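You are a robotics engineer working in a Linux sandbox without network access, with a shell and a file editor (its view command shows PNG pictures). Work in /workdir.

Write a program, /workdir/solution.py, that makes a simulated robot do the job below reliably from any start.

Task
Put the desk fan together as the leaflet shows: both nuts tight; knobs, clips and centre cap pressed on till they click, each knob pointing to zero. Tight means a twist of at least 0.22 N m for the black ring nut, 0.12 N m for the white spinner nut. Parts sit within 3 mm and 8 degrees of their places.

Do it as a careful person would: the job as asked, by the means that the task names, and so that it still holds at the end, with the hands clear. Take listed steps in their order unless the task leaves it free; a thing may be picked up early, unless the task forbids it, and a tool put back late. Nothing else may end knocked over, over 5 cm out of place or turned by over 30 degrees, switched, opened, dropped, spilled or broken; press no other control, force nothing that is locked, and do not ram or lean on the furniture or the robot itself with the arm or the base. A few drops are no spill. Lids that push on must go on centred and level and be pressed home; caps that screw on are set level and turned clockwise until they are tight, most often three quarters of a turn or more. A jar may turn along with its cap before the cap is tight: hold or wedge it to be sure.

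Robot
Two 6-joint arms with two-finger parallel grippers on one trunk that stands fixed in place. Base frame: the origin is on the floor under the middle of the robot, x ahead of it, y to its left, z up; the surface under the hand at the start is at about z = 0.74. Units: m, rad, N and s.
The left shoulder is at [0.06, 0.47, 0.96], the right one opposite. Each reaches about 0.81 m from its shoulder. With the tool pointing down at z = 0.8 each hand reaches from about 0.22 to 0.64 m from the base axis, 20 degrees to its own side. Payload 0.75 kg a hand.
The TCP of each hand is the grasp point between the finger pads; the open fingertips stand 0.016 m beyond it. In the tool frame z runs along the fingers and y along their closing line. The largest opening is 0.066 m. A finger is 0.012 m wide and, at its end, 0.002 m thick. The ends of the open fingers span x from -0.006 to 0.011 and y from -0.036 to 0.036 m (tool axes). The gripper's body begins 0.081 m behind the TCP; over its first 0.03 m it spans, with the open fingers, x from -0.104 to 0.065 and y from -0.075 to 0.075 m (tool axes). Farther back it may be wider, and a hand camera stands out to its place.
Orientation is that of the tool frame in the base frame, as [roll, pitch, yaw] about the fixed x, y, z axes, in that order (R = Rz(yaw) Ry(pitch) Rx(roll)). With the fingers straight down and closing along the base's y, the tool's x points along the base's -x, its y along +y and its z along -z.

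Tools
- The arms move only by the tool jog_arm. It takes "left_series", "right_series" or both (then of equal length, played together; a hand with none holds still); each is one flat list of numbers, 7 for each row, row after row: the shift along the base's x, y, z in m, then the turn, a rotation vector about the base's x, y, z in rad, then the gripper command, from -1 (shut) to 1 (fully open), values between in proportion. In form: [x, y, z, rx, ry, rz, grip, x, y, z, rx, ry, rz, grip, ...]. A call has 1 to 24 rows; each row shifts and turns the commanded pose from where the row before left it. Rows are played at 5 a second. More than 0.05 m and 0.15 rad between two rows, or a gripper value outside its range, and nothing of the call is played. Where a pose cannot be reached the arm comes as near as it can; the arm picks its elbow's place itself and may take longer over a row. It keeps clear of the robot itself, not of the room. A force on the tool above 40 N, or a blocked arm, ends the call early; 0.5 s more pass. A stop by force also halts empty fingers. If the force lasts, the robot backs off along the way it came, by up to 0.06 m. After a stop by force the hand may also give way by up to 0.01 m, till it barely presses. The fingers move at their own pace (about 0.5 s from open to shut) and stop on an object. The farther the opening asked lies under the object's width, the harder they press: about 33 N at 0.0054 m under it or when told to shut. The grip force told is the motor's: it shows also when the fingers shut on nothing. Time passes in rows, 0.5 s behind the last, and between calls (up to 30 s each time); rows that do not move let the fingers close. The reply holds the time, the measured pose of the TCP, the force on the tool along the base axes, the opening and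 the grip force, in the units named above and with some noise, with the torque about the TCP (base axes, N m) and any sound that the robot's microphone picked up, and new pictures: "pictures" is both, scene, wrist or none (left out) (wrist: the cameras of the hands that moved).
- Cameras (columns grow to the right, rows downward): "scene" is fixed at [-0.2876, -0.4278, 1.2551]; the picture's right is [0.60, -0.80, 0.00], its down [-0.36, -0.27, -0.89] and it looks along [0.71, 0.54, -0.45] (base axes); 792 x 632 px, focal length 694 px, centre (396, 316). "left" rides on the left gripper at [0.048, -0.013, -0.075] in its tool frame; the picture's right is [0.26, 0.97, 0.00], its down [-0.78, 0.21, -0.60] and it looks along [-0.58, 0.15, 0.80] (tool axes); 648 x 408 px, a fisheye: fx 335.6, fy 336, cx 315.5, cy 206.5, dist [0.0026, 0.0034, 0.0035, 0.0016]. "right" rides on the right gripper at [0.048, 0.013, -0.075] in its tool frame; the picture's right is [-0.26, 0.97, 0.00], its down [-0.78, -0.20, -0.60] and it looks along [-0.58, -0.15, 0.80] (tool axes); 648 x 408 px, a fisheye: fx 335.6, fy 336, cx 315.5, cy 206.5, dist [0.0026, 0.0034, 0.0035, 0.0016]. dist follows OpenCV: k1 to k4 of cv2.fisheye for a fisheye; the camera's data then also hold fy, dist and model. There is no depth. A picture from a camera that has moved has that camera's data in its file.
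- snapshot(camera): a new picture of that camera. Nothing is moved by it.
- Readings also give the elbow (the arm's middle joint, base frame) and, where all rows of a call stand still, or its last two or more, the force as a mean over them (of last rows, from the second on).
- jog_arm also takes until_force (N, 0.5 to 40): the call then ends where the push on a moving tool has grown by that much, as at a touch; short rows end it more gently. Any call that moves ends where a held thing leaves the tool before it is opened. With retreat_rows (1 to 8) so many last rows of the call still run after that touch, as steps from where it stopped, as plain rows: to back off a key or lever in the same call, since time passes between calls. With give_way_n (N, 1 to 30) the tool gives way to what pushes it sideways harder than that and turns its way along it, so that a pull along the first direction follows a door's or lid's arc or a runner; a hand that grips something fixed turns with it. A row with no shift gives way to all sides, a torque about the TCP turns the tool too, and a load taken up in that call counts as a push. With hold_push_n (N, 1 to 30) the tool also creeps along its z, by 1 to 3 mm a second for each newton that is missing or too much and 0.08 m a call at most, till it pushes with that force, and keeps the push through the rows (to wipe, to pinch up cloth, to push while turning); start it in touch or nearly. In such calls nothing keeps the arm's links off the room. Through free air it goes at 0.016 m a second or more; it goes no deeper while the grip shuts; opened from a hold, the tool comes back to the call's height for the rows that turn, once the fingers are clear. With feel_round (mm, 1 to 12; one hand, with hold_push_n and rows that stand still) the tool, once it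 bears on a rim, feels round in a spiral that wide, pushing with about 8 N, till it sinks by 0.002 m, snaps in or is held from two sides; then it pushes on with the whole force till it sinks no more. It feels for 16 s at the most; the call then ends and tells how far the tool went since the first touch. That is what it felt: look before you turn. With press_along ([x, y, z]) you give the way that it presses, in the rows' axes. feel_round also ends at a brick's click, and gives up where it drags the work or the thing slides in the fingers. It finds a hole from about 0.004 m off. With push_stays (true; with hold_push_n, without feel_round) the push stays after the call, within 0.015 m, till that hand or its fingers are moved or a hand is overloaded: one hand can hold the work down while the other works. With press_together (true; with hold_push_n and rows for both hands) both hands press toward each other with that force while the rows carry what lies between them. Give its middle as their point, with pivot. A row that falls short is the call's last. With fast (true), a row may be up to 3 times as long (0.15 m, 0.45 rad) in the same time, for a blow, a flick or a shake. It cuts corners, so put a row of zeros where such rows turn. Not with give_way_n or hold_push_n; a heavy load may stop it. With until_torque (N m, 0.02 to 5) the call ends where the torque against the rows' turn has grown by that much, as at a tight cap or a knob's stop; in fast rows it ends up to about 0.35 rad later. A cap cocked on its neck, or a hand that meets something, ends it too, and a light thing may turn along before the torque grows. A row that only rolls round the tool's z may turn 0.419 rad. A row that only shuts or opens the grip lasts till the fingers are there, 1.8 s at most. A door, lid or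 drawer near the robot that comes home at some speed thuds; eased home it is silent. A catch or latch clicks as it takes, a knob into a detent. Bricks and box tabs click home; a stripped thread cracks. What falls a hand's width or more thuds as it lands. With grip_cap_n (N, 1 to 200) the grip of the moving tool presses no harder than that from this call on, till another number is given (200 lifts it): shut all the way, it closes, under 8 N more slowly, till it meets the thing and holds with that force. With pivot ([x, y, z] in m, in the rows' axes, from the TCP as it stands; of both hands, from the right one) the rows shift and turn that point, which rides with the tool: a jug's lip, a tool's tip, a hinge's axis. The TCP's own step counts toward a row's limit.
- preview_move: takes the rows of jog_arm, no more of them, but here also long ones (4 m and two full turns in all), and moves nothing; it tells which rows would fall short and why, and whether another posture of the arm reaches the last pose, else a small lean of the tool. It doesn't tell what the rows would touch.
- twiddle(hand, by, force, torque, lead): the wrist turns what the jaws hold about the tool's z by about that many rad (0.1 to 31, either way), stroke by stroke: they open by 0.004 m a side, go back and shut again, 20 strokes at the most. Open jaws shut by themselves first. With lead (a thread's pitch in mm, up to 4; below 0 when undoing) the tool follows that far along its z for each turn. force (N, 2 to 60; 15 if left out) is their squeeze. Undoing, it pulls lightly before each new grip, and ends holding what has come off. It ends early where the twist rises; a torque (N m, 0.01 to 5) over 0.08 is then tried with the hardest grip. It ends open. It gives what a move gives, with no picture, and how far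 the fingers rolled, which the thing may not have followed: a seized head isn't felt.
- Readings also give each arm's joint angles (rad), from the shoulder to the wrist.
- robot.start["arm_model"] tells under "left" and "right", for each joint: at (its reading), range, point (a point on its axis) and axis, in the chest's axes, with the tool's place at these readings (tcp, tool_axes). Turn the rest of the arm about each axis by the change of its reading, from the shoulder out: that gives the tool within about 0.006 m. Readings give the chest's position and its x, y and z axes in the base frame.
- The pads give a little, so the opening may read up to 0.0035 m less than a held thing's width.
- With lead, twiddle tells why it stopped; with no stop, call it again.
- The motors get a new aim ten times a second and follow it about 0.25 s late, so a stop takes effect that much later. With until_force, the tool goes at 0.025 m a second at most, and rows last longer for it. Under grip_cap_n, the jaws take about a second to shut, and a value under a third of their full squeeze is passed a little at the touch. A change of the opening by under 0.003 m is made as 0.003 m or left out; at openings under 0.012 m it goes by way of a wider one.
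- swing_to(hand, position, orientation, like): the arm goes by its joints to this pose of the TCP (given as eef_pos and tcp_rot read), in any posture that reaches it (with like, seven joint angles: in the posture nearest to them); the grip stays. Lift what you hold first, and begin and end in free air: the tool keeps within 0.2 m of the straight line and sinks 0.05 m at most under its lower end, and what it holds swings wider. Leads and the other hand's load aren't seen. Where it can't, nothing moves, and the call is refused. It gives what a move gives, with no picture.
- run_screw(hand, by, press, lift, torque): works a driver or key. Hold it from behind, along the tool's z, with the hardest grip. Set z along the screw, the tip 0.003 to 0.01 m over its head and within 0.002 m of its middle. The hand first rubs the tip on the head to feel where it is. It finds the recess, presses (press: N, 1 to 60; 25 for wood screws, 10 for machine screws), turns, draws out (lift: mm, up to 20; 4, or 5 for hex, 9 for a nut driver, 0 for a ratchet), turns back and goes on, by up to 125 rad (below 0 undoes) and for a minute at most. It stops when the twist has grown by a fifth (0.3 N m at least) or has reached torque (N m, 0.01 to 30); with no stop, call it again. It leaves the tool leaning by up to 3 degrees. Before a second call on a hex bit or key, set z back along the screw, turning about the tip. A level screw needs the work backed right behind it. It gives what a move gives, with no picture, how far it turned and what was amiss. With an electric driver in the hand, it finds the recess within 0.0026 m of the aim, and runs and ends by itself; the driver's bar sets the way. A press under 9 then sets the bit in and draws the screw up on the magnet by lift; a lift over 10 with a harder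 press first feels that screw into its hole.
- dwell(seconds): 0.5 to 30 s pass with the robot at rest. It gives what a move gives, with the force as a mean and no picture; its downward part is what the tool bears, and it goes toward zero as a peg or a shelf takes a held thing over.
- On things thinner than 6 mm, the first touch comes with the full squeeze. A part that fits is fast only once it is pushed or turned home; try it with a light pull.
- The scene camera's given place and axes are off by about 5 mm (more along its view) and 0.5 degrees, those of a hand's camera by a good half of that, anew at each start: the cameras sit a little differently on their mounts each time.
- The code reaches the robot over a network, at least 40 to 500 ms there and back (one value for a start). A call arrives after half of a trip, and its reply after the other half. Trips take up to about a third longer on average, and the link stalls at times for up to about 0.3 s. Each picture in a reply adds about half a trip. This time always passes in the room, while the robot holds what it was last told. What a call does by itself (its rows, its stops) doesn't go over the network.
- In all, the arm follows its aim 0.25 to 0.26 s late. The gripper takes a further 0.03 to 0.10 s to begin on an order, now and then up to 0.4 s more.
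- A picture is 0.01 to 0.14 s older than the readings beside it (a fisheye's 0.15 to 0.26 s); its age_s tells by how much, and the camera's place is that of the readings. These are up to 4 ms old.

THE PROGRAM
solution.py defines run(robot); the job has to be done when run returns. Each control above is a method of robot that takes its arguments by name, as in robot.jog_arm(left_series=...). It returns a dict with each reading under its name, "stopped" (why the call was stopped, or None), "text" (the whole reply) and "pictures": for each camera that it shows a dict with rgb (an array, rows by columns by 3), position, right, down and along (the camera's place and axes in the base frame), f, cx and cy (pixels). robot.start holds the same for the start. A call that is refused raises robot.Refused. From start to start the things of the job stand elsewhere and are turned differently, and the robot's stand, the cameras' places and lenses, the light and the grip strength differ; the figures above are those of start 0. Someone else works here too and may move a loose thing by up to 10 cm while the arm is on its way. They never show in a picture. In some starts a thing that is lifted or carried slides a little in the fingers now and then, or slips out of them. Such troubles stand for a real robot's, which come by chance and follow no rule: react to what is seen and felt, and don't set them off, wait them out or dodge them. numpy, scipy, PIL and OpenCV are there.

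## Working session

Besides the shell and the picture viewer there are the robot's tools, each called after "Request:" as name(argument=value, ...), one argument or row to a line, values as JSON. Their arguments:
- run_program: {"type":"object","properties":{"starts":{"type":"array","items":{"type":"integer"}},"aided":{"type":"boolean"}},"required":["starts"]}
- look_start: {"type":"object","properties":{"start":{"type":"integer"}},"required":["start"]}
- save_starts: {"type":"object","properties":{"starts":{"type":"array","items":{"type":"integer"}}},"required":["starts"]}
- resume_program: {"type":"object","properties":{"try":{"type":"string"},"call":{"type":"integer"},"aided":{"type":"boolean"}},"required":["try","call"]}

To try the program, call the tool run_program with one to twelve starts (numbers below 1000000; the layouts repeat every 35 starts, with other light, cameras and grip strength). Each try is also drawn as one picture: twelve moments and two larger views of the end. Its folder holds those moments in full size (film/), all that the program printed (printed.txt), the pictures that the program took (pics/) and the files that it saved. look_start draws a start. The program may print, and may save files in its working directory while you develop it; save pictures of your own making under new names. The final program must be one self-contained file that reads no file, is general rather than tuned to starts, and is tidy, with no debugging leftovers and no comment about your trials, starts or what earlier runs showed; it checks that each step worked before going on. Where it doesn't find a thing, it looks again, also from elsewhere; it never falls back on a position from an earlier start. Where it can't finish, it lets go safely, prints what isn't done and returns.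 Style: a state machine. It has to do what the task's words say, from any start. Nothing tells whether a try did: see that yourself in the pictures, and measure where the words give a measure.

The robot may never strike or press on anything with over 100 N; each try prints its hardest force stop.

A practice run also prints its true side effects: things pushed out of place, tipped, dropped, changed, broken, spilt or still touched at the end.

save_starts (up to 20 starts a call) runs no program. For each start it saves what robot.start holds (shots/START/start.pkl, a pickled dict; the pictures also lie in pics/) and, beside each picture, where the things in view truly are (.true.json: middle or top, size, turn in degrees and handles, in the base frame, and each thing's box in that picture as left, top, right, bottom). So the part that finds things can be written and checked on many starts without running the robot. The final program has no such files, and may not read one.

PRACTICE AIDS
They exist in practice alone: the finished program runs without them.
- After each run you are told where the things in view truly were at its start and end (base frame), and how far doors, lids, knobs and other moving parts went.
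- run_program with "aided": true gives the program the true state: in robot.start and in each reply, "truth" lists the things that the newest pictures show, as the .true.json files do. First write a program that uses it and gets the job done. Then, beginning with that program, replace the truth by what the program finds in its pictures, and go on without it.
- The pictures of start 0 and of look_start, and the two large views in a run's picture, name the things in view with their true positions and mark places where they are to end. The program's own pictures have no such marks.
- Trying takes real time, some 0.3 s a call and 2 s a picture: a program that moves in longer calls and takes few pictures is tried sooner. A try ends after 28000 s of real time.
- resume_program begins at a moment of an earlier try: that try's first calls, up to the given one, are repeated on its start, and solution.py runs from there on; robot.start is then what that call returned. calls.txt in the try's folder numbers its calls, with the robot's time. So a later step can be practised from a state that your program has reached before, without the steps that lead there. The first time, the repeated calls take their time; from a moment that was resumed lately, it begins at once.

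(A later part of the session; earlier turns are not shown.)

View /workdir/view/c.jpg

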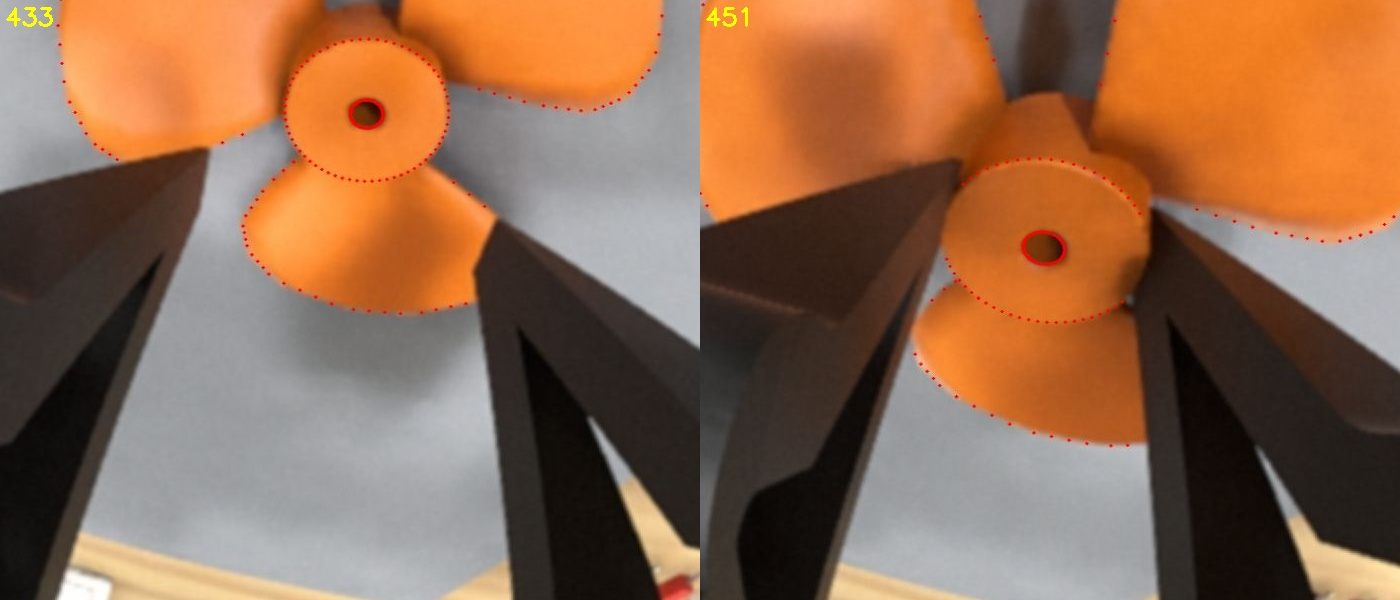

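```bash
cd /workdir; wc -l src/*; cat src/j_job.py
```

```text
      0 src/__pycache__
    101 src/a_geometry.py
    190 src/b_shapes.py
    178 src/c_view.py
     58 src/d_fingers.py
    138 src/e_parts.py
    289 src/f_arm.py
    287 src/g_finding.py
    491 src/h_room.py
      7 src/header.txt
    194 src/i_skills.py
    352 src/j_job.py
   2285 total
from i_skills import *  # BUILD-DROP

# ----------------------------------------------------------------------------------------------
# The job as a state machine.  Each state does one step, checks it, and returns the next state.
# ----------------------------------------------------------------------------------------------

CLICKING = (*KNOBS, CLIP, CAP)
LIGHT_GRIP = {RING_NUT: 8, SPINNER_NUT: 6}
TIGHT = {RING_NUT: 0.33, SPINNER_NUT: 0.21}  # N m as read, which takes in the wrist's own friction
AIMS = np.array([(0, 0, 0)] * 3 + [(1.1, 0, 0), (-1.1, 0, 0), (0, 0, 0), (0, 0.9, 0), (0, -0.9, 0), (0, 0, 0)]) * MM
MOST_SETBACKS, MOST_PLANS, MOST_STROKES = 8, 24, 24


class Job(Worker):
    def __init__(self, robot):
        super().__init__(robot)
        self.surveys = self.clicks = 0
        self.offered = self.fast = False
        self.lost = True
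        self.advance()

    def run(self, state):
        while state:
            self.enter(state)  # DEBUG
            try:
                state = state()
            except Setback as setback:
                print(f"Setback in step '{state.__name__}': {setback}")
                self.setbacks += 1
                self.lost |= isinstance(setback, Lost) or self.setbacks % 3 == 0
                state = None if state == self.give_up else self.recover if self.setbacks <= MOST_SETBACKS else self.give_up
        missing = ORDER[len(self.fan.parts):] if self.room else ORDER
        print("Not done: " + ", ".join(kind.name for kind in missing) if missing else "The fan is put together.")

    def advance(self):
        """Start the counts of attempts afresh, since the job has got on."""
        self.setbacks = self.plans = 0
        self.rejected = []

    def begin(self):
        """Take both arms out of each other's way."""
        self.use(self.arms[1])
        return self.survey

    def survey(self):
        """Look the table over, and find the fan and the parts that are still loose."""
        last_seen = self.plan.thing.middle if self.plan and self.setbacks > 1 else None
        views = self.sweep((0, 25, -25)[self.setbacks % 3])
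        if self.room and self.fan.has(WHITE_GUARD):
            closer = self.circle(apply(self.fan.pose, 60 * MM * UP), 0.27, 4)
            self.fan.pose = levelled(self.fan.pose)
            self.find_fan(closer[-1], reach=15 * MM)
            views, things = views + closer, []
        else:
            self.calibrate(views)
            things = self.room.things
        if last_seen is not None:
            views += self.circle(np.r_[last_seen[:2], BOARD_Z], 0.22, 3)
        wanted = [kind for kind in ORDER[len(self.fan.parts):] if all(thing.kind is not kind for thing in things)]
        doubted = [thing for thing in self.rejected if thing.kind.small
                   and sum(thing.covers(other.middle) for other in self.rejected) > 1]
        found = find_things(views, wanted, self.room.board, things + self.fan.pieces + doubted)
        self.room = Room(self.arms, self.room.board, self.fan, things + found)
        self.surveyed()  # DEBUG
        if len(found) < len(wanted) and self.setbacks < 2:
            raise Lost("not all parts are in sight")
        self.lost = False
        return self.choose

    def choose(self):
        """Decide what to move next, with which arm and where to."""
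        if len(self.fan.parts) == len(ORDER):
            return self.finish
        self.plans += 1
        if self.plans > MOST_PLANS:
            return self.give_up
        self.fan.pose, self.offered, self.fast = levelled(self.fan.pose), False, False
        plan, self.room.near = self.room.next_plan(), None
        if plan is None:
            raise Lost(f"there is no way to get the {self.fan.due.name} to its place")
        self.use(plan.arm)
        self.plan, self.arm.opening = plan, plan.thing.kind.opening
        self.planned()  # DEBUG
        return self.rehearse if plan.mounts and self.kind in GUARDS else self.approach

    def rehearse(self):
        """A guard in the hand hides the fan, so look at the fan first from where the hand will be."""
        seat = SEATS[self.kind]
        self.find_fan(self.look_from(raised(self.plan.end, seat.mouth - seat.end + 5 * MM)), reach=12 * MM)
        return self.approach

    def approach(self):
        """Look at the part from some way off and from just above it."""
        plan, arm, hover = self.plan, self.arm, self.kind.hover
        posture = arm.joints_for(raised(plan.grasp, hover))
        vantages = sorted(self.room.vantages(arm, plan.thing.middle, 0.2), key=lambda tool: norm(arm.joints_for(tool) - posture))
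        views = [self.look_from(tool) for tool in vantages[:1]]
        if not views or self.recognise(views, 20 * MM):
            views.append(self.look_from(raised(plan.grasp, hover)))
            if self.recognise(views, 8 * MM if vantages else 20 * MM):
                return self.take
        self.room.near = plan
        return self.choose

    def take(self):
        """Close the fingers on the part, lift it, and see how it sits in the hand."""
        arm, grasp, kind = self.arm, self.plan.grasp, self.kind
        arm.settle(raised(grasp, (20 if kind is STAND else 12) * MM), height=3 * MM)
        arm.move(grasp, rest=1, pace=0.012)
        arm.settle(grasp, tolerance=1 * MM)
        held = inverse(arm.tool) @ self.plan.thing.pose
        arm.grip(0, rest=3, grip_cap_n=200)
        self.note("shut", held[:3, 3] / MM)  # DEBUG
        if not self.grips:
            raise Setback(f"the fingers have missed the {kind.name}")
        if kind is STAND:
            return self.shove
        self.held = as_held(kind, held)
        self.find_held(self.rise(30 * MM), 2 * MM, 0.03)
        return self.carry

    def shove(self):
        """Slide or turn the stand on the board, taking some of its weight."""
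        arm, stand = self.arm, self.plan.thing
        held = inverse(levelled(stand.pose)) @ arm.tool
        for where in self.plan.goal:
            arm.move(raised(where @ held, 4 * MM), free=False, pace=0.005, rest=1)
            self.fan.pose = stand.pose = levelled(arm.tool @ inverse(held))
        arm.relax()
        self.open(STAND.opening)
        self.recognise([self.rise(STAND.hover)], 20 * MM)
        if self.room.stand_legs():
            return self.choose
        self.advance()
        return self.survey

    def carry(self):
        """Settle where the part can go, the way it sits in the hand."""
        thing, room = self.plan.thing, self.room
        thing.pose = self.arm.tool @ self.held
        if self.plan.mounts:
            plan = (room.mounting(thing, self.arm, self.plan.seat) or room.mounting(thing, self.arm)
                    or room.ferrying(thing, holder=self.arm))
            if plan is None:
                self.plan.seat, self.plan.end = None, self.plan.grasp
            else:
                plan.grasp, self.plan = self.plan.grasp, plan
        return self.offer if self.plan.mounts else self.put_down

    def put_down(self):
        """Set the part on the board, and see how it has come to lie."""
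        arm, thing, end, board = self.arm, self.plan.thing, self.plan.end, self.room.board
        self.travel(raised(end, 30 * MM), rest=1)
        skin = apply(end @ self.held, self.kind.skin)
        clear = min((skin[:, 2] - board.ground(skin)).min(), tip_heights(end, [self.kind.width], board)[0])
        arm.settle(raised(end, 5 * MM - clear), tolerance=2 * MM, height=2 * MM)
        arm.move(raised(arm.tool, -8 * MM), free=False, pace=0.004, rest=1)
        arm.relax()
        thing.pose = arm.tool @ self.held
        self.open(self.kind.release)
        self.recognise([self.rise(self.kind.hover)], 20 * MM)
        return self.choose

    def offer(self):
        """Bring the part over its seat, and down to the mouth of the fit."""
        seat = SEATS[self.kind]
        self.clicks, self.strokes = self.link.clicks, 0
        self.find_both(self.look_from(self.at_height(seat.top + 12 * MM) @ inverse(self.held)), 12 * MM)
        self.offered = True
        if seat.top > seat.mouth:
            self.arm.settle(self.at_height(seat.top + 6 * MM), self.held, 1 * MM, 3 * MM)
        return self.insert

    def insert(self):
        """Line the part up by sight and try it in its fit; if it stays on the mouth, try again."""
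        arm, seat = self.arm, SEATS[self.kind]
        depth, lever = min(5 * MM, seat.mouth - seat.rest), 0.12 if self.kind in GUARDS else 0.02
        for attempt, aside in enumerate(AIMS):
            arm.settle(self.at_height(seat.mouth + 6 * MM), self.held, 1.5 * MM, 2.5 * MM, lever)
            self.find_both(arm.look())
            aim = pose(rot_z(heading(arm.tool[:3, 0])) @ aside) @ self.at_height(seat.mouth + 3 * MM)
            arm.settle(aim, self.held, 0.6 * MM, 1.5 * MM, lever)
            self.note("aimed", difference(arm.tool @ self.held, self.at_height(seat.mouth)) / MM, look=True)  # DEBUG
            short = self.lower(seat.mouth - depth - 1 * MM)
            self.note("probed", round(short / MM, 1), look=True)  # DEBUG
            if short > depth / 2 + 1 * MM and attempt % 3 == 2 and self.kind not in GUARDS:
                arm.feel(self.held)
                self.note("felt", look=True)  # DEBUG
            self.find_both(arm.look())
            miss = self.off_seat(arm.tool @ self.held)
            if norm(miss[:2]) < 3 * MM and miss[2] < seat.mouth - seat.end - depth / 2:
                return self.seat
            self.find_both(arm.view(arm.move(raised(arm.tool, 12 * MM), free=False, pace=0.005, rest=2, look=True)))
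        raise Setback(f"the {self.kind.name} does not go on")

    def seat(self):
        """Let the part down as far as it goes by itself."""
        seat = SEATS[self.kind]
        for _ in range(3):
            if self.height_of(self.arm.tool @ self.held) < seat.rest + 1 * MM:
                break
            self.lower(seat.rest - 1 * MM)
        self.note("seated", round((self.height_of(self.arm.tool @ self.held) - seat.rest) / MM, 1), look=True)  # DEBUG
        return self.press if self.kind in CLICKING else self.catch_thread if self.kind in NUTS else self.let_go

    def push(self, frame, forces):
        """Push down ever harder until there is a click."""
        for force in forces:
            if self.link.clicks == self.clicks:
                self.arm.bear(frame, force)
                self.note("bear", force)  # DEBUG
        self.fast = self.link.clicks > self.clicks

    def press(self):
        """Press the held part on."""
        self.push(self.held, (4, 8, 12, 16, 20))
        return self.let_go

    def tap(self):
        """Press the part on with the shut fingertips, which can push harder than the grip holds."""
        arm = self.arm
        tip = placed(TIP_X + np.clip(-60 * arm.tool[2, 0], -4.8, 4.8), 0, TIP_Z)
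        top = pose(apply(self.plan.thing.pose, UP * self.kind.height), arm.tool[:3, :3])
        arm.grip(0)
        arm.settle(raised(top, 4 * MM), tip, 0.7 * MM, 1.5 * MM)
        arm.move(raised(arm.tool, -6 * MM), free=False, pace=0.004, rest=1)
        self.push(tip, (8, 14, 20, 25, 30))
        arm.relax()
        arm.move(raised(arm.tool, 10 * MM), pace=0.01)
        if not self.fast:
            raise Setback(f"the {self.kind.name} does not click")
        return self.let_go

    def catch_thread(self):
        """Give the nut its first turn.  The spinner nut would fall off if its thread had not caught."""
        arm = self.arm
        arm.grip(0, grip_cap_n=8)
        arm.bear(self.held, 2)
        arm.roll(LAST_TWIST - arm.joints[5], until_torque=0.08)
        self.height = self.height_of(arm.tool @ self.held)
        self.note("first stroke", round(self.height / MM, 1), look=True)  # DEBUG
        if self.kind is SPINNER_NUT:
            arm.move(raised(arm.tool, 4 * MM), free=False, pace=0.004, rest=1)
            self.note("pulled", round((self.height_of(arm.tool @ self.held) - self.height) / MM, 1), look=True)  # DEBUG
            if self.height_of(arm.tool @ self.held) > self.height + 2.7 * MM:
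                raise Setback("the spinner nut has not caught its thread")
            arm.relax()
        return self.regrip

    def regrip(self):
        """Let go of the nut, turn the wrist back, and centre the fingers on the nut again."""
        arm, seat = self.arm, SEATS[self.kind]
        self.strokes += 1
        if self.strokes > MOST_STROKES:
            raise Setback(f"the {self.kind.name} does not get tight")
        self.open(self.kind.release + 2 * MM)
        arm.relax()
        view = arm.view(arm.roll(FIRST_TWIST - arm.joints[5], rest=2, pictures="wrist"))
        fit = self.find_on_fan(view, [self.height], (0.4 * MM, 0.4 * MM, 1 * MM), 0.003)
        self.height = np.clip(self.height_of(fit.pose), seat.end, seat.mouth)
        axis, tool = self.fan.pose[:3, 2], arm.tool[:3, :3]
        centre = self.at_height(self.height + self.kind.tips_z + TIP_Z * MM)[:3, 3]
        arm.settle(pose(centre, turn_between(tool[:, 2], -axis) @ tool), tolerance=0.6 * MM)
        return self.screw

    def screw(self):
        """Turn the nut by one stroke of the wrist, with a light grip that lets it run true."""
        arm = self.arm
        arm.grip(0, grip_cap_n=LIGHT_GRIP[self.kind])
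        if not self.grips:
            raise Setback(f"the fingers have missed the {self.kind.name}")
        arm.bear(np.eye(4), 1.5, rest=0)
        stopped = arm.roll(LAST_TWIST - arm.joints[5], until_torque=0.08)["stopped"]
        self.note("stroke", self.strokes, round(self.height / MM, 1), round(arm.joints[5], 2))  # DEBUG
        return self.tighten if stopped else self.regrip

    def tighten(self):
        """Grip hard, hold the stand down, and turn by small steps until the twist is enough."""
        arm, goal = self.arm, TIGHT[self.kind]
        arm.grip(0, grip_cap_n=200)
        arm.bear(np.eye(4), 6, rest=1)
        for _ in range(25):
            twist = -arm.reading("torque") @ arm.read_pose()[:3, 2]
            self.note("twist", round(twist, 3), round(arm.joints[5], 3))  # DEBUG
            if twist >= goal:
                self.fast = True
                return self.let_go
            if arm.joints[5] > JOINT_RANGE[1, 5]:
                break
            arm.roll(np.clip((goal + 0.05 - twist) / 7, 0.01, 0.05))
        return self.regrip

    def let_go(self):
        self.arm.relax()
        self.open(self.kind.release)
        return self.inspect

    def inspect(self):
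        """See that the part sits in its place."""
        kind, seat, thing = self.kind, SEATS[self.kind], self.plan.thing
        fit = self.find_on_fan(self.rise(30 * MM), [seat.end, seat.rest, seat.mouth], (1 * MM, 1 * MM, 2 * MM), 0.04)
        thing.pose, self.height = fit.pose, self.height_of(fit.pose)
        miss = self.off_seat(fit.pose)
        upright = fit.support > 0.42 and norm(miss[:2]) < 2.5 * MM and norm(miss[3:5]) < 6 * DEG
        down = upright and miss[2] < 2.5 * MM
        if self.fast and kind in CLICKING or down and (self.fast or kind not in CLICKING + NUTS):
            self.room.things.remove(thing)
            self.fan.parts.append(Thing(kind, self.plan.seat))
            self.plan, self.offered = None, False
            self.advance()
            return self.choose
        if upright and self.height < (seat.mouth + seat.rest) / 2 + 1 * MM:
            if kind in CLICKING:
                return self.tap
            if kind in NUTS:
                return self.regrip
        self.offered = False
        raise Setback(f"the {kind.name} is not in its place")

    def recover(self):
        """Get the hand clear; then go on with what it holds, or else look afresh."""
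        arm = self.arm
        arm.relax()
        if self.held is not None and self.grips:
            arm.grip(0, grip_cap_n=200)
            above = SEATS[self.kind].top + 12 * MM - self.height_of(arm.tool @ self.held) if self.offered else 0
            self.find_held(self.rise(max(above, 15 * MM)), 2 * MM, 0.03)
            self.offered = False
            return self.carry
        self.open(min(max(arm.opening, arm.gap + 10 * MM), FULL_GAP))
        if self.offered:
            return self.inspect
        if arm.tool[2, 3] < 0.96:
            self.rise(30 * MM)
        return self.survey if self.lost else self.choose

    def give_up(self):
        """Set down what is held and withdraw."""
        if self.held is not None and self.grips and not self.offered:
            self.plan.end = self.plan.grasp
            self.put_down()
        self.arm.relax()
        self.open(min(max(self.arm.opening, self.arm.gap + 10 * MM), FULL_GAP))
        return self.finish()

    def finish(self):
        self.park()


def run(robot):
    job = Job(robot)
    job.run(job.begin)wc: src/__pycache__: Is a directory
```

```bash
cd /workdir; cat src/f_arm.py
```

```text
from e_parts import *  # BUILD-DROP

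# ----------------------------------------------------------------------------------------------
# One arm: its linkage, what its readings miss, and moves that allow for the joints' friction.
# Joints: waist, shoulder, elbow, forearm roll, wrist pitch, wrist twist.
# ----------------------------------------------------------------------------------------------

UPPER_ARM, ELBOW_STEP, FOREARM, HAND_LENGTH = 0.3, 0.05955, 0.3, 0.2
ELBOW_REACH, ELBOW_LEAD = math.hypot(UPPER_ARM, ELBOW_STEP), math.atan2(ELBOW_STEP, UPPER_ARM)
JOINT_RANGE = np.array([(-2.6, -1.2, ELBOW_LEAD + 0.29, -2.0, 0.22, -2.95), (2.6, 1.2, 2.75, 2.0, 2.1, 2.95)])
DOWN = np.diag([-1.0, 1.0, -1.0])
WRIST_DROOP = 0.007
USUAL_ERRORS = np.r_[np.zeros(8), 4 * MM]
JOINT_STIFFNESS = np.array([57.0, 240.0, 220.0, 30.0, 37.0, 10.0])
SHOULDER, TWIST = np.eye(6)[[1, 5]]


class Setback(Exception):
    """A step did not go as planned."""


class Lost(Setback):
    """What is known of the table no longer fits what is seen."""


def turns_about(axis, angles):
    first, second = (axis + 1) % 3, (axis + 2) % 3
    result = np.zeros(np.shape(angles) + (3, 3))
    result[..., axis, axis] = 1
    result[..., first, first] = result[..., second, second] = np.cos(angles)
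    result[..., second, first], result[..., first, second] = np.sin(angles), -np.sin(angles)
    return result


def linkage(shoulder, joints):
    """The tool's poses and the elbow's places for joint angles."""
    q = np.moveaxis(np.asarray(joints, float), -1, 0)
    upper = turns_about(2, q[0]) @ turns_about(1, q[1])
    lower = upper @ turns_about(1, q[2])
    elbow = shoulder + upper @ np.array([ELBOW_STEP, 0, UPPER_ARM])
    tool = np.zeros(q[0].shape + (4, 4))
    tool[..., :3, :3] = lower @ turns_about(2, q[3]) @ turns_about(1, q[4]) @ turns_about(2, q[5])
    tool[..., :3, 3] = elbow + lower[..., 2] * FOREARM + tool[..., :3, 2] * HAND_LENGTH
    tool[..., 3, 3] = 1
    return tool, elbow


def joint_angles(shoulder, tool):
    """The joint angles for the tool's poses; the elbow comes out straight beyond the reach."""
    x, y, z = np.moveaxis(tool[..., :3, 3] - tool[..., :3, 2] * HAND_LENGTH - shoulder, -1, 0)
    square = x ** 2 + y ** 2 + z ** 2
    bend = np.arccos(np.clip((square - ELBOW_REACH ** 2 - FOREARM ** 2) / (2 * ELBOW_REACH * FOREARM), -1, 1))
    waist = np.arctan2(y, x)
    slope = np.arctan2(np.hypot(x, y), z) - np.arctan2(FOREARM * np.sin(bend), ELBOW_REACH + FOREARM * np.cos(bend))
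    wrist = np.swapaxes(turns_about(2, waist) @ turns_about(1, slope + bend), -1, -2) @ tool[..., :3, :3]
    return np.stack([waist, slope - ELBOW_LEAD, bend + ELBOW_LEAD, np.arctan2(wrist[..., 1, 2], wrist[..., 0, 2]),
                     np.arccos(np.clip(wrist[..., 2, 2], -1, 1)), np.arctan2(wrist[..., 2, 1], -wrist[..., 2, 0])], -1)


def wrist_droop(joints):
    """How far the hand's weight turns the wrist beyond its readings."""
    slope, roll, pitch = joints[..., 1] + joints[..., 2], joints[..., 3], joints[..., 4]
    droop = np.zeros(np.shape(joints))
    droop[..., 3] = -np.sin(slope) * np.sin(pitch) * np.sin(roll)
    droop[..., 4] = np.sin(slope) * np.cos(pitch) * np.cos(roll) + np.cos(slope) * np.sin(pitch)
    return droop * WRIST_DROOP


def friction_lag(joints):
    """How far each joint's command stands from it after a move toward lesser and greater angles."""
    forearm = FOREARM * math.sin(joints[1] + joints[2])
    reach = ELBOW_REACH * math.sin(joints[1] + ELBOW_LEAD) + forearm
    sag = np.array([0, -39 * reach, -34 * forearm, 0, 0, 0])
    band = np.array([2, max(35 * reach - 2.5, 4), 7, 3, 3.2, 2.4])
    return (sag - band) * 1e-3, (sag + band) * 1e-3


def hand_turn(yaw, lean):
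    """Fingers down, the camera looking toward the yaw, and the tips swung that way by the lean."""
    return turns_about(2, yaw) @ turns_about(1, -np.asarray(lean)) @ DOWN


def straight(first, last, count):
    step = difference(last, first)
    return np.array([nudged(first, step * (k + 1) / count) for k in range(count)])


class Link:
    """The robot, with its latest readings and a count of the clicks that it has heard."""

    def __init__(self, robot):
        self.robot, self.latest = robot, robot.start
        self.clicks = 0

    def call(self, control, **arguments):
        try:
            reply = getattr(self.robot, control)(**arguments)
        except self.robot.Refused as refusal:
            raise Setback(f"{control} was refused: {refusal}")
        if "left_eef_pos" in reply:
            self.latest = reply
        self.clicks += sum(line.startswith("heard") and ("snap" in line or "click" in line) for line in reply["text"].splitlines())
        return reply


class Arm:
    def __init__(self, link, name):
        self.link, self.name = link, name
        self.side = 1 if name == "left" else -1
        start = link.robot.start
        self.shoulder = np.array(start["arm_model"][name]["point"][1]) + np.round(start["chest position"], 3)
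        self.errors = USUAL_ERRORS
        self.mount = inverse(self.read_pose()) @ View(start["pictures"][name]).pose
        self.aim = joint_angles(self.shoulder, pose(self.reading("eef_pos") + 7 * MM * UP, DOWN))
        self.opening = FULL_GAP

    def reading(self, name):
        return np.array(self.link.latest[f"{self.name}_{name}"], float)

    def read_pose(self):
        return pose(self.reading("eef_pos"), Rotation.from_euler("xyz", self.reading("tcp_rot")).as_matrix())

    @property
    def joints(self):
        return joint_angles(self.shoulder, self.read_pose())

    @property
    def neutral(self):
        """The command with which the hand stays where it is and presses on nothing."""
        return self.joints + np.mean(friction_lag(self.joints), 0)

    @property
    def gap(self):
        return float(self.reading("finger_gap"))

    @property
    def grip_command(self):
        return float(np.clip(2 * self.opening / FULL_GAP - 1, -1, 1))

    @property
    def tool(self):
        return self.tool_at(self.joints)

    def tool_at(self, joints, errors=None):
        """Where the tool truly is at these readings."""
        errors = self.errors if errors is None else errors
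        return linkage(self.shoulder + errors[6:], joints + errors[:6] + wrist_droop(joints))[0]

    def joints_for(self, tool):
        joints = joint_angles(self.shoulder + self.errors[6:], tool)
        joints = joints - self.errors[:6] - wrist_droop(joints)
        joints[..., 5] = wrap(joints[..., 5])
        return joints

    def slack(self, joints):
        """How far the joints are from their nearest limit."""
        return np.minimum(joints - JOINT_RANGE[0], JOINT_RANGE[1] - joints).min(-1)

    def rows_to(self, aims, pace):
        """Rows that take the command through these joint angles, at most `pace` metres each."""
        rows, here = [], self.aim
        for aim in aims:
            for count in range(1, 200):
                tools = linkage(self.shoulder, np.linspace(here, aim, count + 1))[0]
                steps = np.array([difference(b, a) for a, b in zip(tools, tools[1:])])
                if norm(steps[:, :3], axis=1).max() <= pace and norm(steps[:, 3:], axis=1).max() <= 0.145:
                    break
            rows += [[*map(float, step), self.grip_command] for step in steps]
            here = aim
        return rows

    def send(self, rows, **options):
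        """Play rows.  A stop that was not asked for is a setback."""
        reply = self.link.call("jog_arm", **{f"{self.name}_series": np.ravel(rows).tolist()}, **options)
        if reply["stopped"]:
            self.aim = self.neutral
            if not {"until_torque", "feel_round"} & set(options):
                raise Setback(reply["stopped"])
        return reply

    def play(self, aims, pace=0.04, rest=0, look=False, **options):
        """Send the command through joint angles, then rest for so many rows.  The elbow is kept bent."""
        aims = np.array(aims)
        aims[:, 2] = np.maximum(aims[:, 2], JOINT_RANGE[0, 2] - 0.05)
        rows = self.rows_to(list(aims) + [aims[-1]] * rest, pace)
        batches = np.array_split(rows, math.ceil(len(rows) / 24))
        for number, batch in enumerate(batches, 1):
            pictures = {"pictures": "wrist"} if look and number == len(batches) else {}
            reply = self.send(batch, **pictures, **options)
            if reply["stopped"]:
                return reply
        self.aim = aims[-1]
        return reply

    def lead(self, path):
        """Commands that bring the joints along a path although friction holds each one back, and
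        the way that each joint goes last."""
        aims, here, ahead, ways = [], self.joints, self.aim - self.joints, np.zeros(6)
        for joints in path:
            moving = np.abs(joints - here) > 1.2e-3
            ways = np.where(moving, np.sign(joints - here), ways)
            if not aims:
                aims.append(here + np.choose(ways.astype(int) + 1, np.insert(friction_lag(here), 1, ahead, 0)))
            here = np.where(moving, joints, here)
            aims.append(here + np.choose(ways.astype(int) + 1, np.insert(friction_lag(here), 1, ahead, 0)))
        return aims, ways

    def follow(self, path, free=True, **options):
        """Go along a path of joint angles.  Where the hand comes to rest in free air, that tells
        where its command truly stands."""
        aims, ways = self.lead(path)
        reply = self.play(aims, **options)
        if free and options.get("rest"):
            low, high = friction_lag(self.joints)
            ahead = self.aim - self.joints
            self.aim += 0.5 * (np.choose(ways.astype(int) + 1, [low, np.clip(ahead, low, high), high]) - ahead)
        return reply

    def line(self, first, last):
        """Joint angles along a straight move of the tool."""
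        step = difference(last, first)
        count = math.ceil(max(norm(step[:3]) / 0.03, norm(step[3:]) / 0.13, 1))
        return list(self.joints_for(straight(first, last, count)))

    def move(self, target, **options):
        return self.follow(self.line(self.tool, target), **options)

    def rates(self, joints, held):
        """How a frame that rides with the tool moves with each joint."""
        here = self.tool_at(joints) @ held
        return np.array([difference(tool @ held, here) for tool in self.tool_at(joints + 1e-6 * np.eye(6))]).T / 1e-6

    def settle(self, target, held=np.eye(4), tolerance=0.5 * MM, height=1.2 * MM, lever=0.02):
        """Bring a frame that rides with the tool onto the target.  The wrist does the fine part,
        which leaves the friction of the big joints undisturbed."""
        for _ in range(7):
            miss = difference(target, self.tool @ held)
            if norm(miss[:2]) > 3.5 * MM or abs(miss[2]) > height or norm(miss[3:]) > 1.5 * DEG:
                self.move(target @ inverse(held), rest=1, pace=0.012)
            elif math.hypot(*miss[:2], miss[5] * lever) > tolerance:
                step = np.linalg.solve(self.rates(self.joints, held)[[0, 1, 5], 3:], miss[[0, 1, 5]])
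                self.follow([self.joints + np.r_[0, 0, 0, step]], rest=1)
            else:
                break

    def relax(self, **options):
        """Take the command back to where the hand is, so that it presses on nothing."""
        return self.play([self.neutral], pace=0.01, **options)

    def bear(self, held, force, rest=2):
        """Push straight down with the held frame, with this force beyond the shoulder's friction."""
        joints = self.joints
        load = self.rates(joints, held)[2] * -force / JOINT_STIFFNESS
        return self.play([np.where(SHOULDER, joints + friction_lag(joints)[1], self.neutral) + load], pace=0.005, rest=rest)

    def feel(self, held, push=4, width=3):
        """Feel round for the hole.  The command creeps meanwhile; the load tells where to."""
        reply = self.play([self.aim], rest=1, hold_push_n=push, feel_round=width, press_along=[0, 0, -1])
        if not reply["stopped"]:
            load = self.rates(self.joints, held)[:3].T @ -self.reading("contact_force") / JOINT_STIFFNESS
            self.aim = self.neutral + load
        return reply

    def roll(self, angle, rest=1, **options):
        """Turn the last joint alone."""
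        count = math.ceil(abs(angle) / 0.4)
        step = linkage(self.shoulder, self.aim)[0][:3, 2] * angle / max(count, 1)
        rows = [[0, 0, 0, *step, self.grip_command]] * count + [[0] * 6 + [self.grip_command]] * rest
        reply = self.send(rows, **options)
        if not reply["stopped"]:
            self.aim = self.aim + TWIST * angle
        return reply

    def grip(self, opening, rest=2, **options):
        self.opening = opening
        return self.play([self.aim], rest=rest, **options)

    def view(self, reply):
        view = View(reply["pictures"][self.name])
        view.arm, view.joints, view.gap = self, self.joints, self.gap
        return self.locate(view)

    def locate(self, view):
        view.pose = self.tool_at(view.joints) @ self.mount
        mask_fingers(view, self.mount, view.gap)
        return view

    def look(self):
        return self.view(self.link.call("snapshot", camera=self.name))
```

```bash
cd /workdir; cat src/i_skills.py
```

```text
from h_room import *  # BUILD-DROP

# ----------------------------------------------------------------------------------------------
# Looking and moving: what the steps of the job are made of.
# ----------------------------------------------------------------------------------------------

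# Poses from which a hand surveys its half of the table: x, y, and yaw and lean in degrees.
SWEEP = ((0.27, 0.42, 0, 0), (0.39, 0.43, 0, 0), (0.51, 0.42, 0, 5), (0.49, 0.16, -15, 5), (0.38, 0.14, -15, 0), (0.27, 0.13, -15, 0))
# Ways in which a part may have slid or swung between the pads: shifts and turns in the tool's frame.
SLIPS = np.array([(4, 0, 0, 0, 0, 0), (-4, 0, 0, 0, 0, 0), (0, 0, 4, 0, 0, 0), (0, 0, -3, 0, 0, 0),
                  (0, 0, 0, 0, 8, 0), (0, 0, 0, 0, -8, 0)]) * np.repeat([MM, DEG], 3)
RIM_SLIPS = np.r_[SLIPS, [(0, 0, 0, sag * DEG, 0, swing * DEG) for sag in (-10, -7, -4, 0, 4, 7, 10) for swing in (-4, 0, 4)]]
FAN_SHIFT, FAN_TWIST = np.array([3, 3, 2]) * MM, np.array([0.01, 0.01, 0.03])


def levelled(where):
    return level_at(*where[:2, 3], yaw_of(where))


class Worker:
    """The arms, what is known of the room, the plan in hand, and the pose of the part in the tool's
    frame while it is held."""

    def __init__(self, robot):
        self.link = Link(robot)
        self.arms = [Arm(self.link, name) for name in ("left", "right")]
        self.arm, self.gauge = self.arms[0], Gauge(self.arms)
        self.room = self.plan = self.held = None

    @property
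    def kind(self):
        return self.plan.thing.kind

    @property
    def fan(self):
        return self.room.fan

    @property
    def grips(self):
        """Whether the fingers are shut on something as wide as the part."""
        return self.arm.opening == 0 and -3.8 * MM < self.arm.gap - self.kind.width < 2.5 * MM

    def use(self, arm):
        """Let this arm work, once the other has withdrawn."""
        if arm is not self.arm:
            self.park()
            self.arm = arm

    def park(self):
        self.travel(pose((0.28, 0.42 * self.arm.side, 1.02), DOWN))

    def travel(self, target, **options):
        load = None if self.held is None else self.plan.thing
        path = self.room.route(self.arm, target, load, self.held) if self.room else [self.arm.joints_for(target)]
        return self.arm.follow(path, **options)

    def look_from(self, target):
        return self.arm.view(self.travel(target, rest=2, look=True))

    def rise(self, height):
        """Go straight up, as far as the arm reaches, and look."""
        while height > 5 * MM and self.arm.joints_for(raised(self.arm.tool, height))[2] < JOINT_RANGE[0, 2]:
            height -= 3 * MM
        return self.arm.view(self.arm.move(raised(self.arm.tool, height), pace=0.02, rest=2, look=True))

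    def open(self, opening):
        self.held = None
        self.arm.grip(opening, grip_cap_n=200)

    def sweep(self, swing):
        """Pictures of the whole table, with the hands turned aside by the swing."""
        views = []
        for arm in self.arms:
            self.use(arm)
            arm.opening = FULL_GAP
            own = [self.look_from(pose((x, y * arm.side, 1.0), hand_turn((yaw + swing) * arm.side * DEG, lean * DEG)))
                   for x, y, yaw, lean in SWEEP]
            if not self.gauge.sightings:
                arm.mount = max((fit_mount(view, arm.mount, view.gap) for view in own[2:]), key=lambda found: found[1])[0]
            views += map(arm.locate, own)
        return views

    def circle(self, point, distance, count):
        """Pictures of the point from several sides, with both hands."""
        views = []
        for arm in sorted(self.arms, key=lambda arm: arm is not self.arm):
            tools = self.room.vantages(arm, point, distance)
            for tool in tools[::1 + (len(tools) - 1) // count] if tools else ():
                self.use(arm)
                views.append(self.look_from(tool))
        return views

    def calibrate(self, views):
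        """Find the stand and the guards, and from them the arms' errors.  More pictures are added."""
        marks = find_landmarks(views, Board(views))
        if not marks or marks[0].kind is not STAND:
            raise Lost("the stand is not in sight")
        self.gauge.add(marks, views, (20 if self.gauge.sure else 45) * MM)
        parts, things = (self.fan.parts, self.room.things) if self.room else ([], [])
        self.room = Room(self.arms, Board(views), Fan(marks[0].pose, parts), marks[1:] + things)
        closer = self.circle(apply(self.fan.pose, 60 * MM * UP), 0.27, len(VANTAGES))
        self.gauge.add(marks, closer, 20 * MM)
        if not self.gauge.sure:
            raise Lost("too few pictures show the stand")
        views[:] = [view.arm.locate(view) for view in views + closer]
        self.room = Room(self.arms, Board(views), Fan(marks[0].pose, parts), marks[1:])
        self.note("gauge", [sum(s[0] is a for s in self.gauge.sightings) for a in self.arms], *[a.errors[:6] / DEG for a in self.arms])  # DEBUG

    def find_fan(self, view, blockers=(), reach=0.0, doubt=1.0):
        """Correct the fan's pose from this picture.  With a reach it is sought far round if need be."""
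        fan = self.fan
        fit = sight(view, fan.body, [fan.pose], doubt * FAN_SHIFT, doubt * FAN_TWIST, reach, blockers)
        if reach and fit.support < 0.4:
            steps = np.arange(-0.1, 0.11, 0.04)
            guesses = [pose((x, y, 0)) @ levelled(fan.pose) @ round_about(yaw) for x in steps for y in steps for yaw in (-20, 0, 20)]
            wide = sight(view, fan.body, guesses, (20 * MM, 20 * MM, 2 * MM), (0.01, 0.01, 0.2), 25 * MM, blockers, tries=6)
            fit = wide if wide.support > fit.support + 0.1 else fit
        self.seen("fan", view, fan.body, fit, fan.pose, blockers)  # DEBUG
        if fit.support > 0.33:
            fan.pose = fit.pose
        elif reach:
            raise Lost("the fan does not show where it should stand")

    def recognise(self, views, reach):
        """Find the planned part again near its place, and move the grasp along with it.  Tells whether
        the plan still suits the way it lies."""
        thing, kind, blockers = self.plan.thing, self.kind, self.room.blockers(self.plan.thing)
        where = end_for_end(views, kind, examine(views, kind, thing.middle[:2], self.room.board, reach, blockers).pose)
        fit = pin_down(views[-1], kind, [where], (3 * MM, 3 * MM, 2 * MM), (1 * DEG, 1 * DEG, 5 * DEG), 5 * MM * kind.small, blockers)
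        self.seen("loose", views[-1], kind.body, fit, thing.pose, blockers)  # DEBUG
        if fit.support < 0.45:
            self.rejected.append(thing)
            raise Lost(f"the {kind.name} is not where it was")
        before, old = thing.middle, thing.pose
        thing.pose = min((fit.pose @ round_about(yaw) for yaw in range(0, 360, kind.period or 2)),
                         key=lambda turned: norm(difference(turned, old)[3:]))
        step = difference(thing.pose, old)
        self.plan.grasp = pose(thing.middle, rot_z(step[5])) @ pose(-before) @ self.plan.grasp
        if kind is STAND:
            self.fan.pose = thing.pose
        return norm(step[:3]) < 12 * MM and norm(step[3:]) < 8 * DEG

    def find_held(self, view, shift, twist, blockers=()):
        """Correct the pose of the part in the hand from this picture, also if it has slid."""
        if not self.grips:
            raise Setback(f"the {self.kind.name} has slipped out")
        tool, body = self.arm.tool, self.kind.body
        guesses = [tool @ self.held @ round_about(yaw) for yaw in ((0, -3, 3, -6, 6) if self.kind in GUARDS else (0,))]
        fit = sight(view, body, guesses, shift, twist, 0.0, blockers)
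        if fit.support < 0.65:
            pads = placed(TIP_X, 0, TIP_Z - 4)
            slid = [tool @ nudged(pads, step) @ inverse(pads) @ self.held for step in (RIM_SLIPS if self.kind is WHITE_GUARD else SLIPS)]
            other = sight(view, body, slid, 2 * MM, 0.06, 0.0, blockers)
            fit = other if other.support > fit.support + 0.1 else fit
        self.seen("held", view, body, fit, guesses[0], blockers)  # DEBUG
        if fit.support < (0.4 if self.kind in GUARDS else 0.25):
            raise Setback(f"the {self.kind.name} does not show between the fingers")
        self.held = inverse(tool) @ fit.pose

    def at_height(self, height):
        """The pose of the part over its seat with its underside so high above the stand's."""
        return self.fan.pose @ raised(self.plan.seat, height - self.plan.seat[2, 3])

    def height_of(self, where):
        return (inverse(self.fan.pose) @ where)[2, 3]

    def off_seat(self, where):
        """The step from the part's seat to this pose, in the stand's frame."""
        return difference(inverse(self.fan.pose) @ where, self.plan.seat)

    def find_both(self, view, reach=0.0):
        """Correct the poses of the held part and of the fan below it.  The teal guard hides too much
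        of the fan to tell anything new about it."""
        self.find_held(view, 1.2 * MM, 0.02, [(NECK_AND_SHAFT, self.fan.pose)])
        hiding = [(self.kind.body, self.arm.tool @ self.held)]
        if self.kind is TEAL_GUARD:
            self.find_fan(view, hiding, doubt=0.1)
        else:
            self.find_fan(view, hiding, reach)

    def find_on_fan(self, view, heights, shift, twist):
        """The fit of the part that has been let go over its seat, at about one of these heights."""
        self.find_fan(view, [(self.kind.body, self.at_height(heights[0]))])
        blockers = [(self.fan.body, self.fan.pose)]
        fit = sight(view, self.kind.body, list(map(self.at_height, heights)), shift, twist, 0.0, blockers)
        self.seen("on fan", view, self.kind.body, fit, self.at_height(SEATS[self.kind].end), blockers)  # DEBUG
        return fit

    def lower(self, height):
        """Take the held part straight down to this height on the fan, and tell how far above it stays."""
        arm = self.arm
        drop = self.height_of(arm.tool @ self.held) - height
        arm.move(pose(-drop * self.fan.pose[:3, 2]) @ arm.tool, free=False, pace=0.004, rest=1)
        return self.height_of(arm.tool @ self.held) - height
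```

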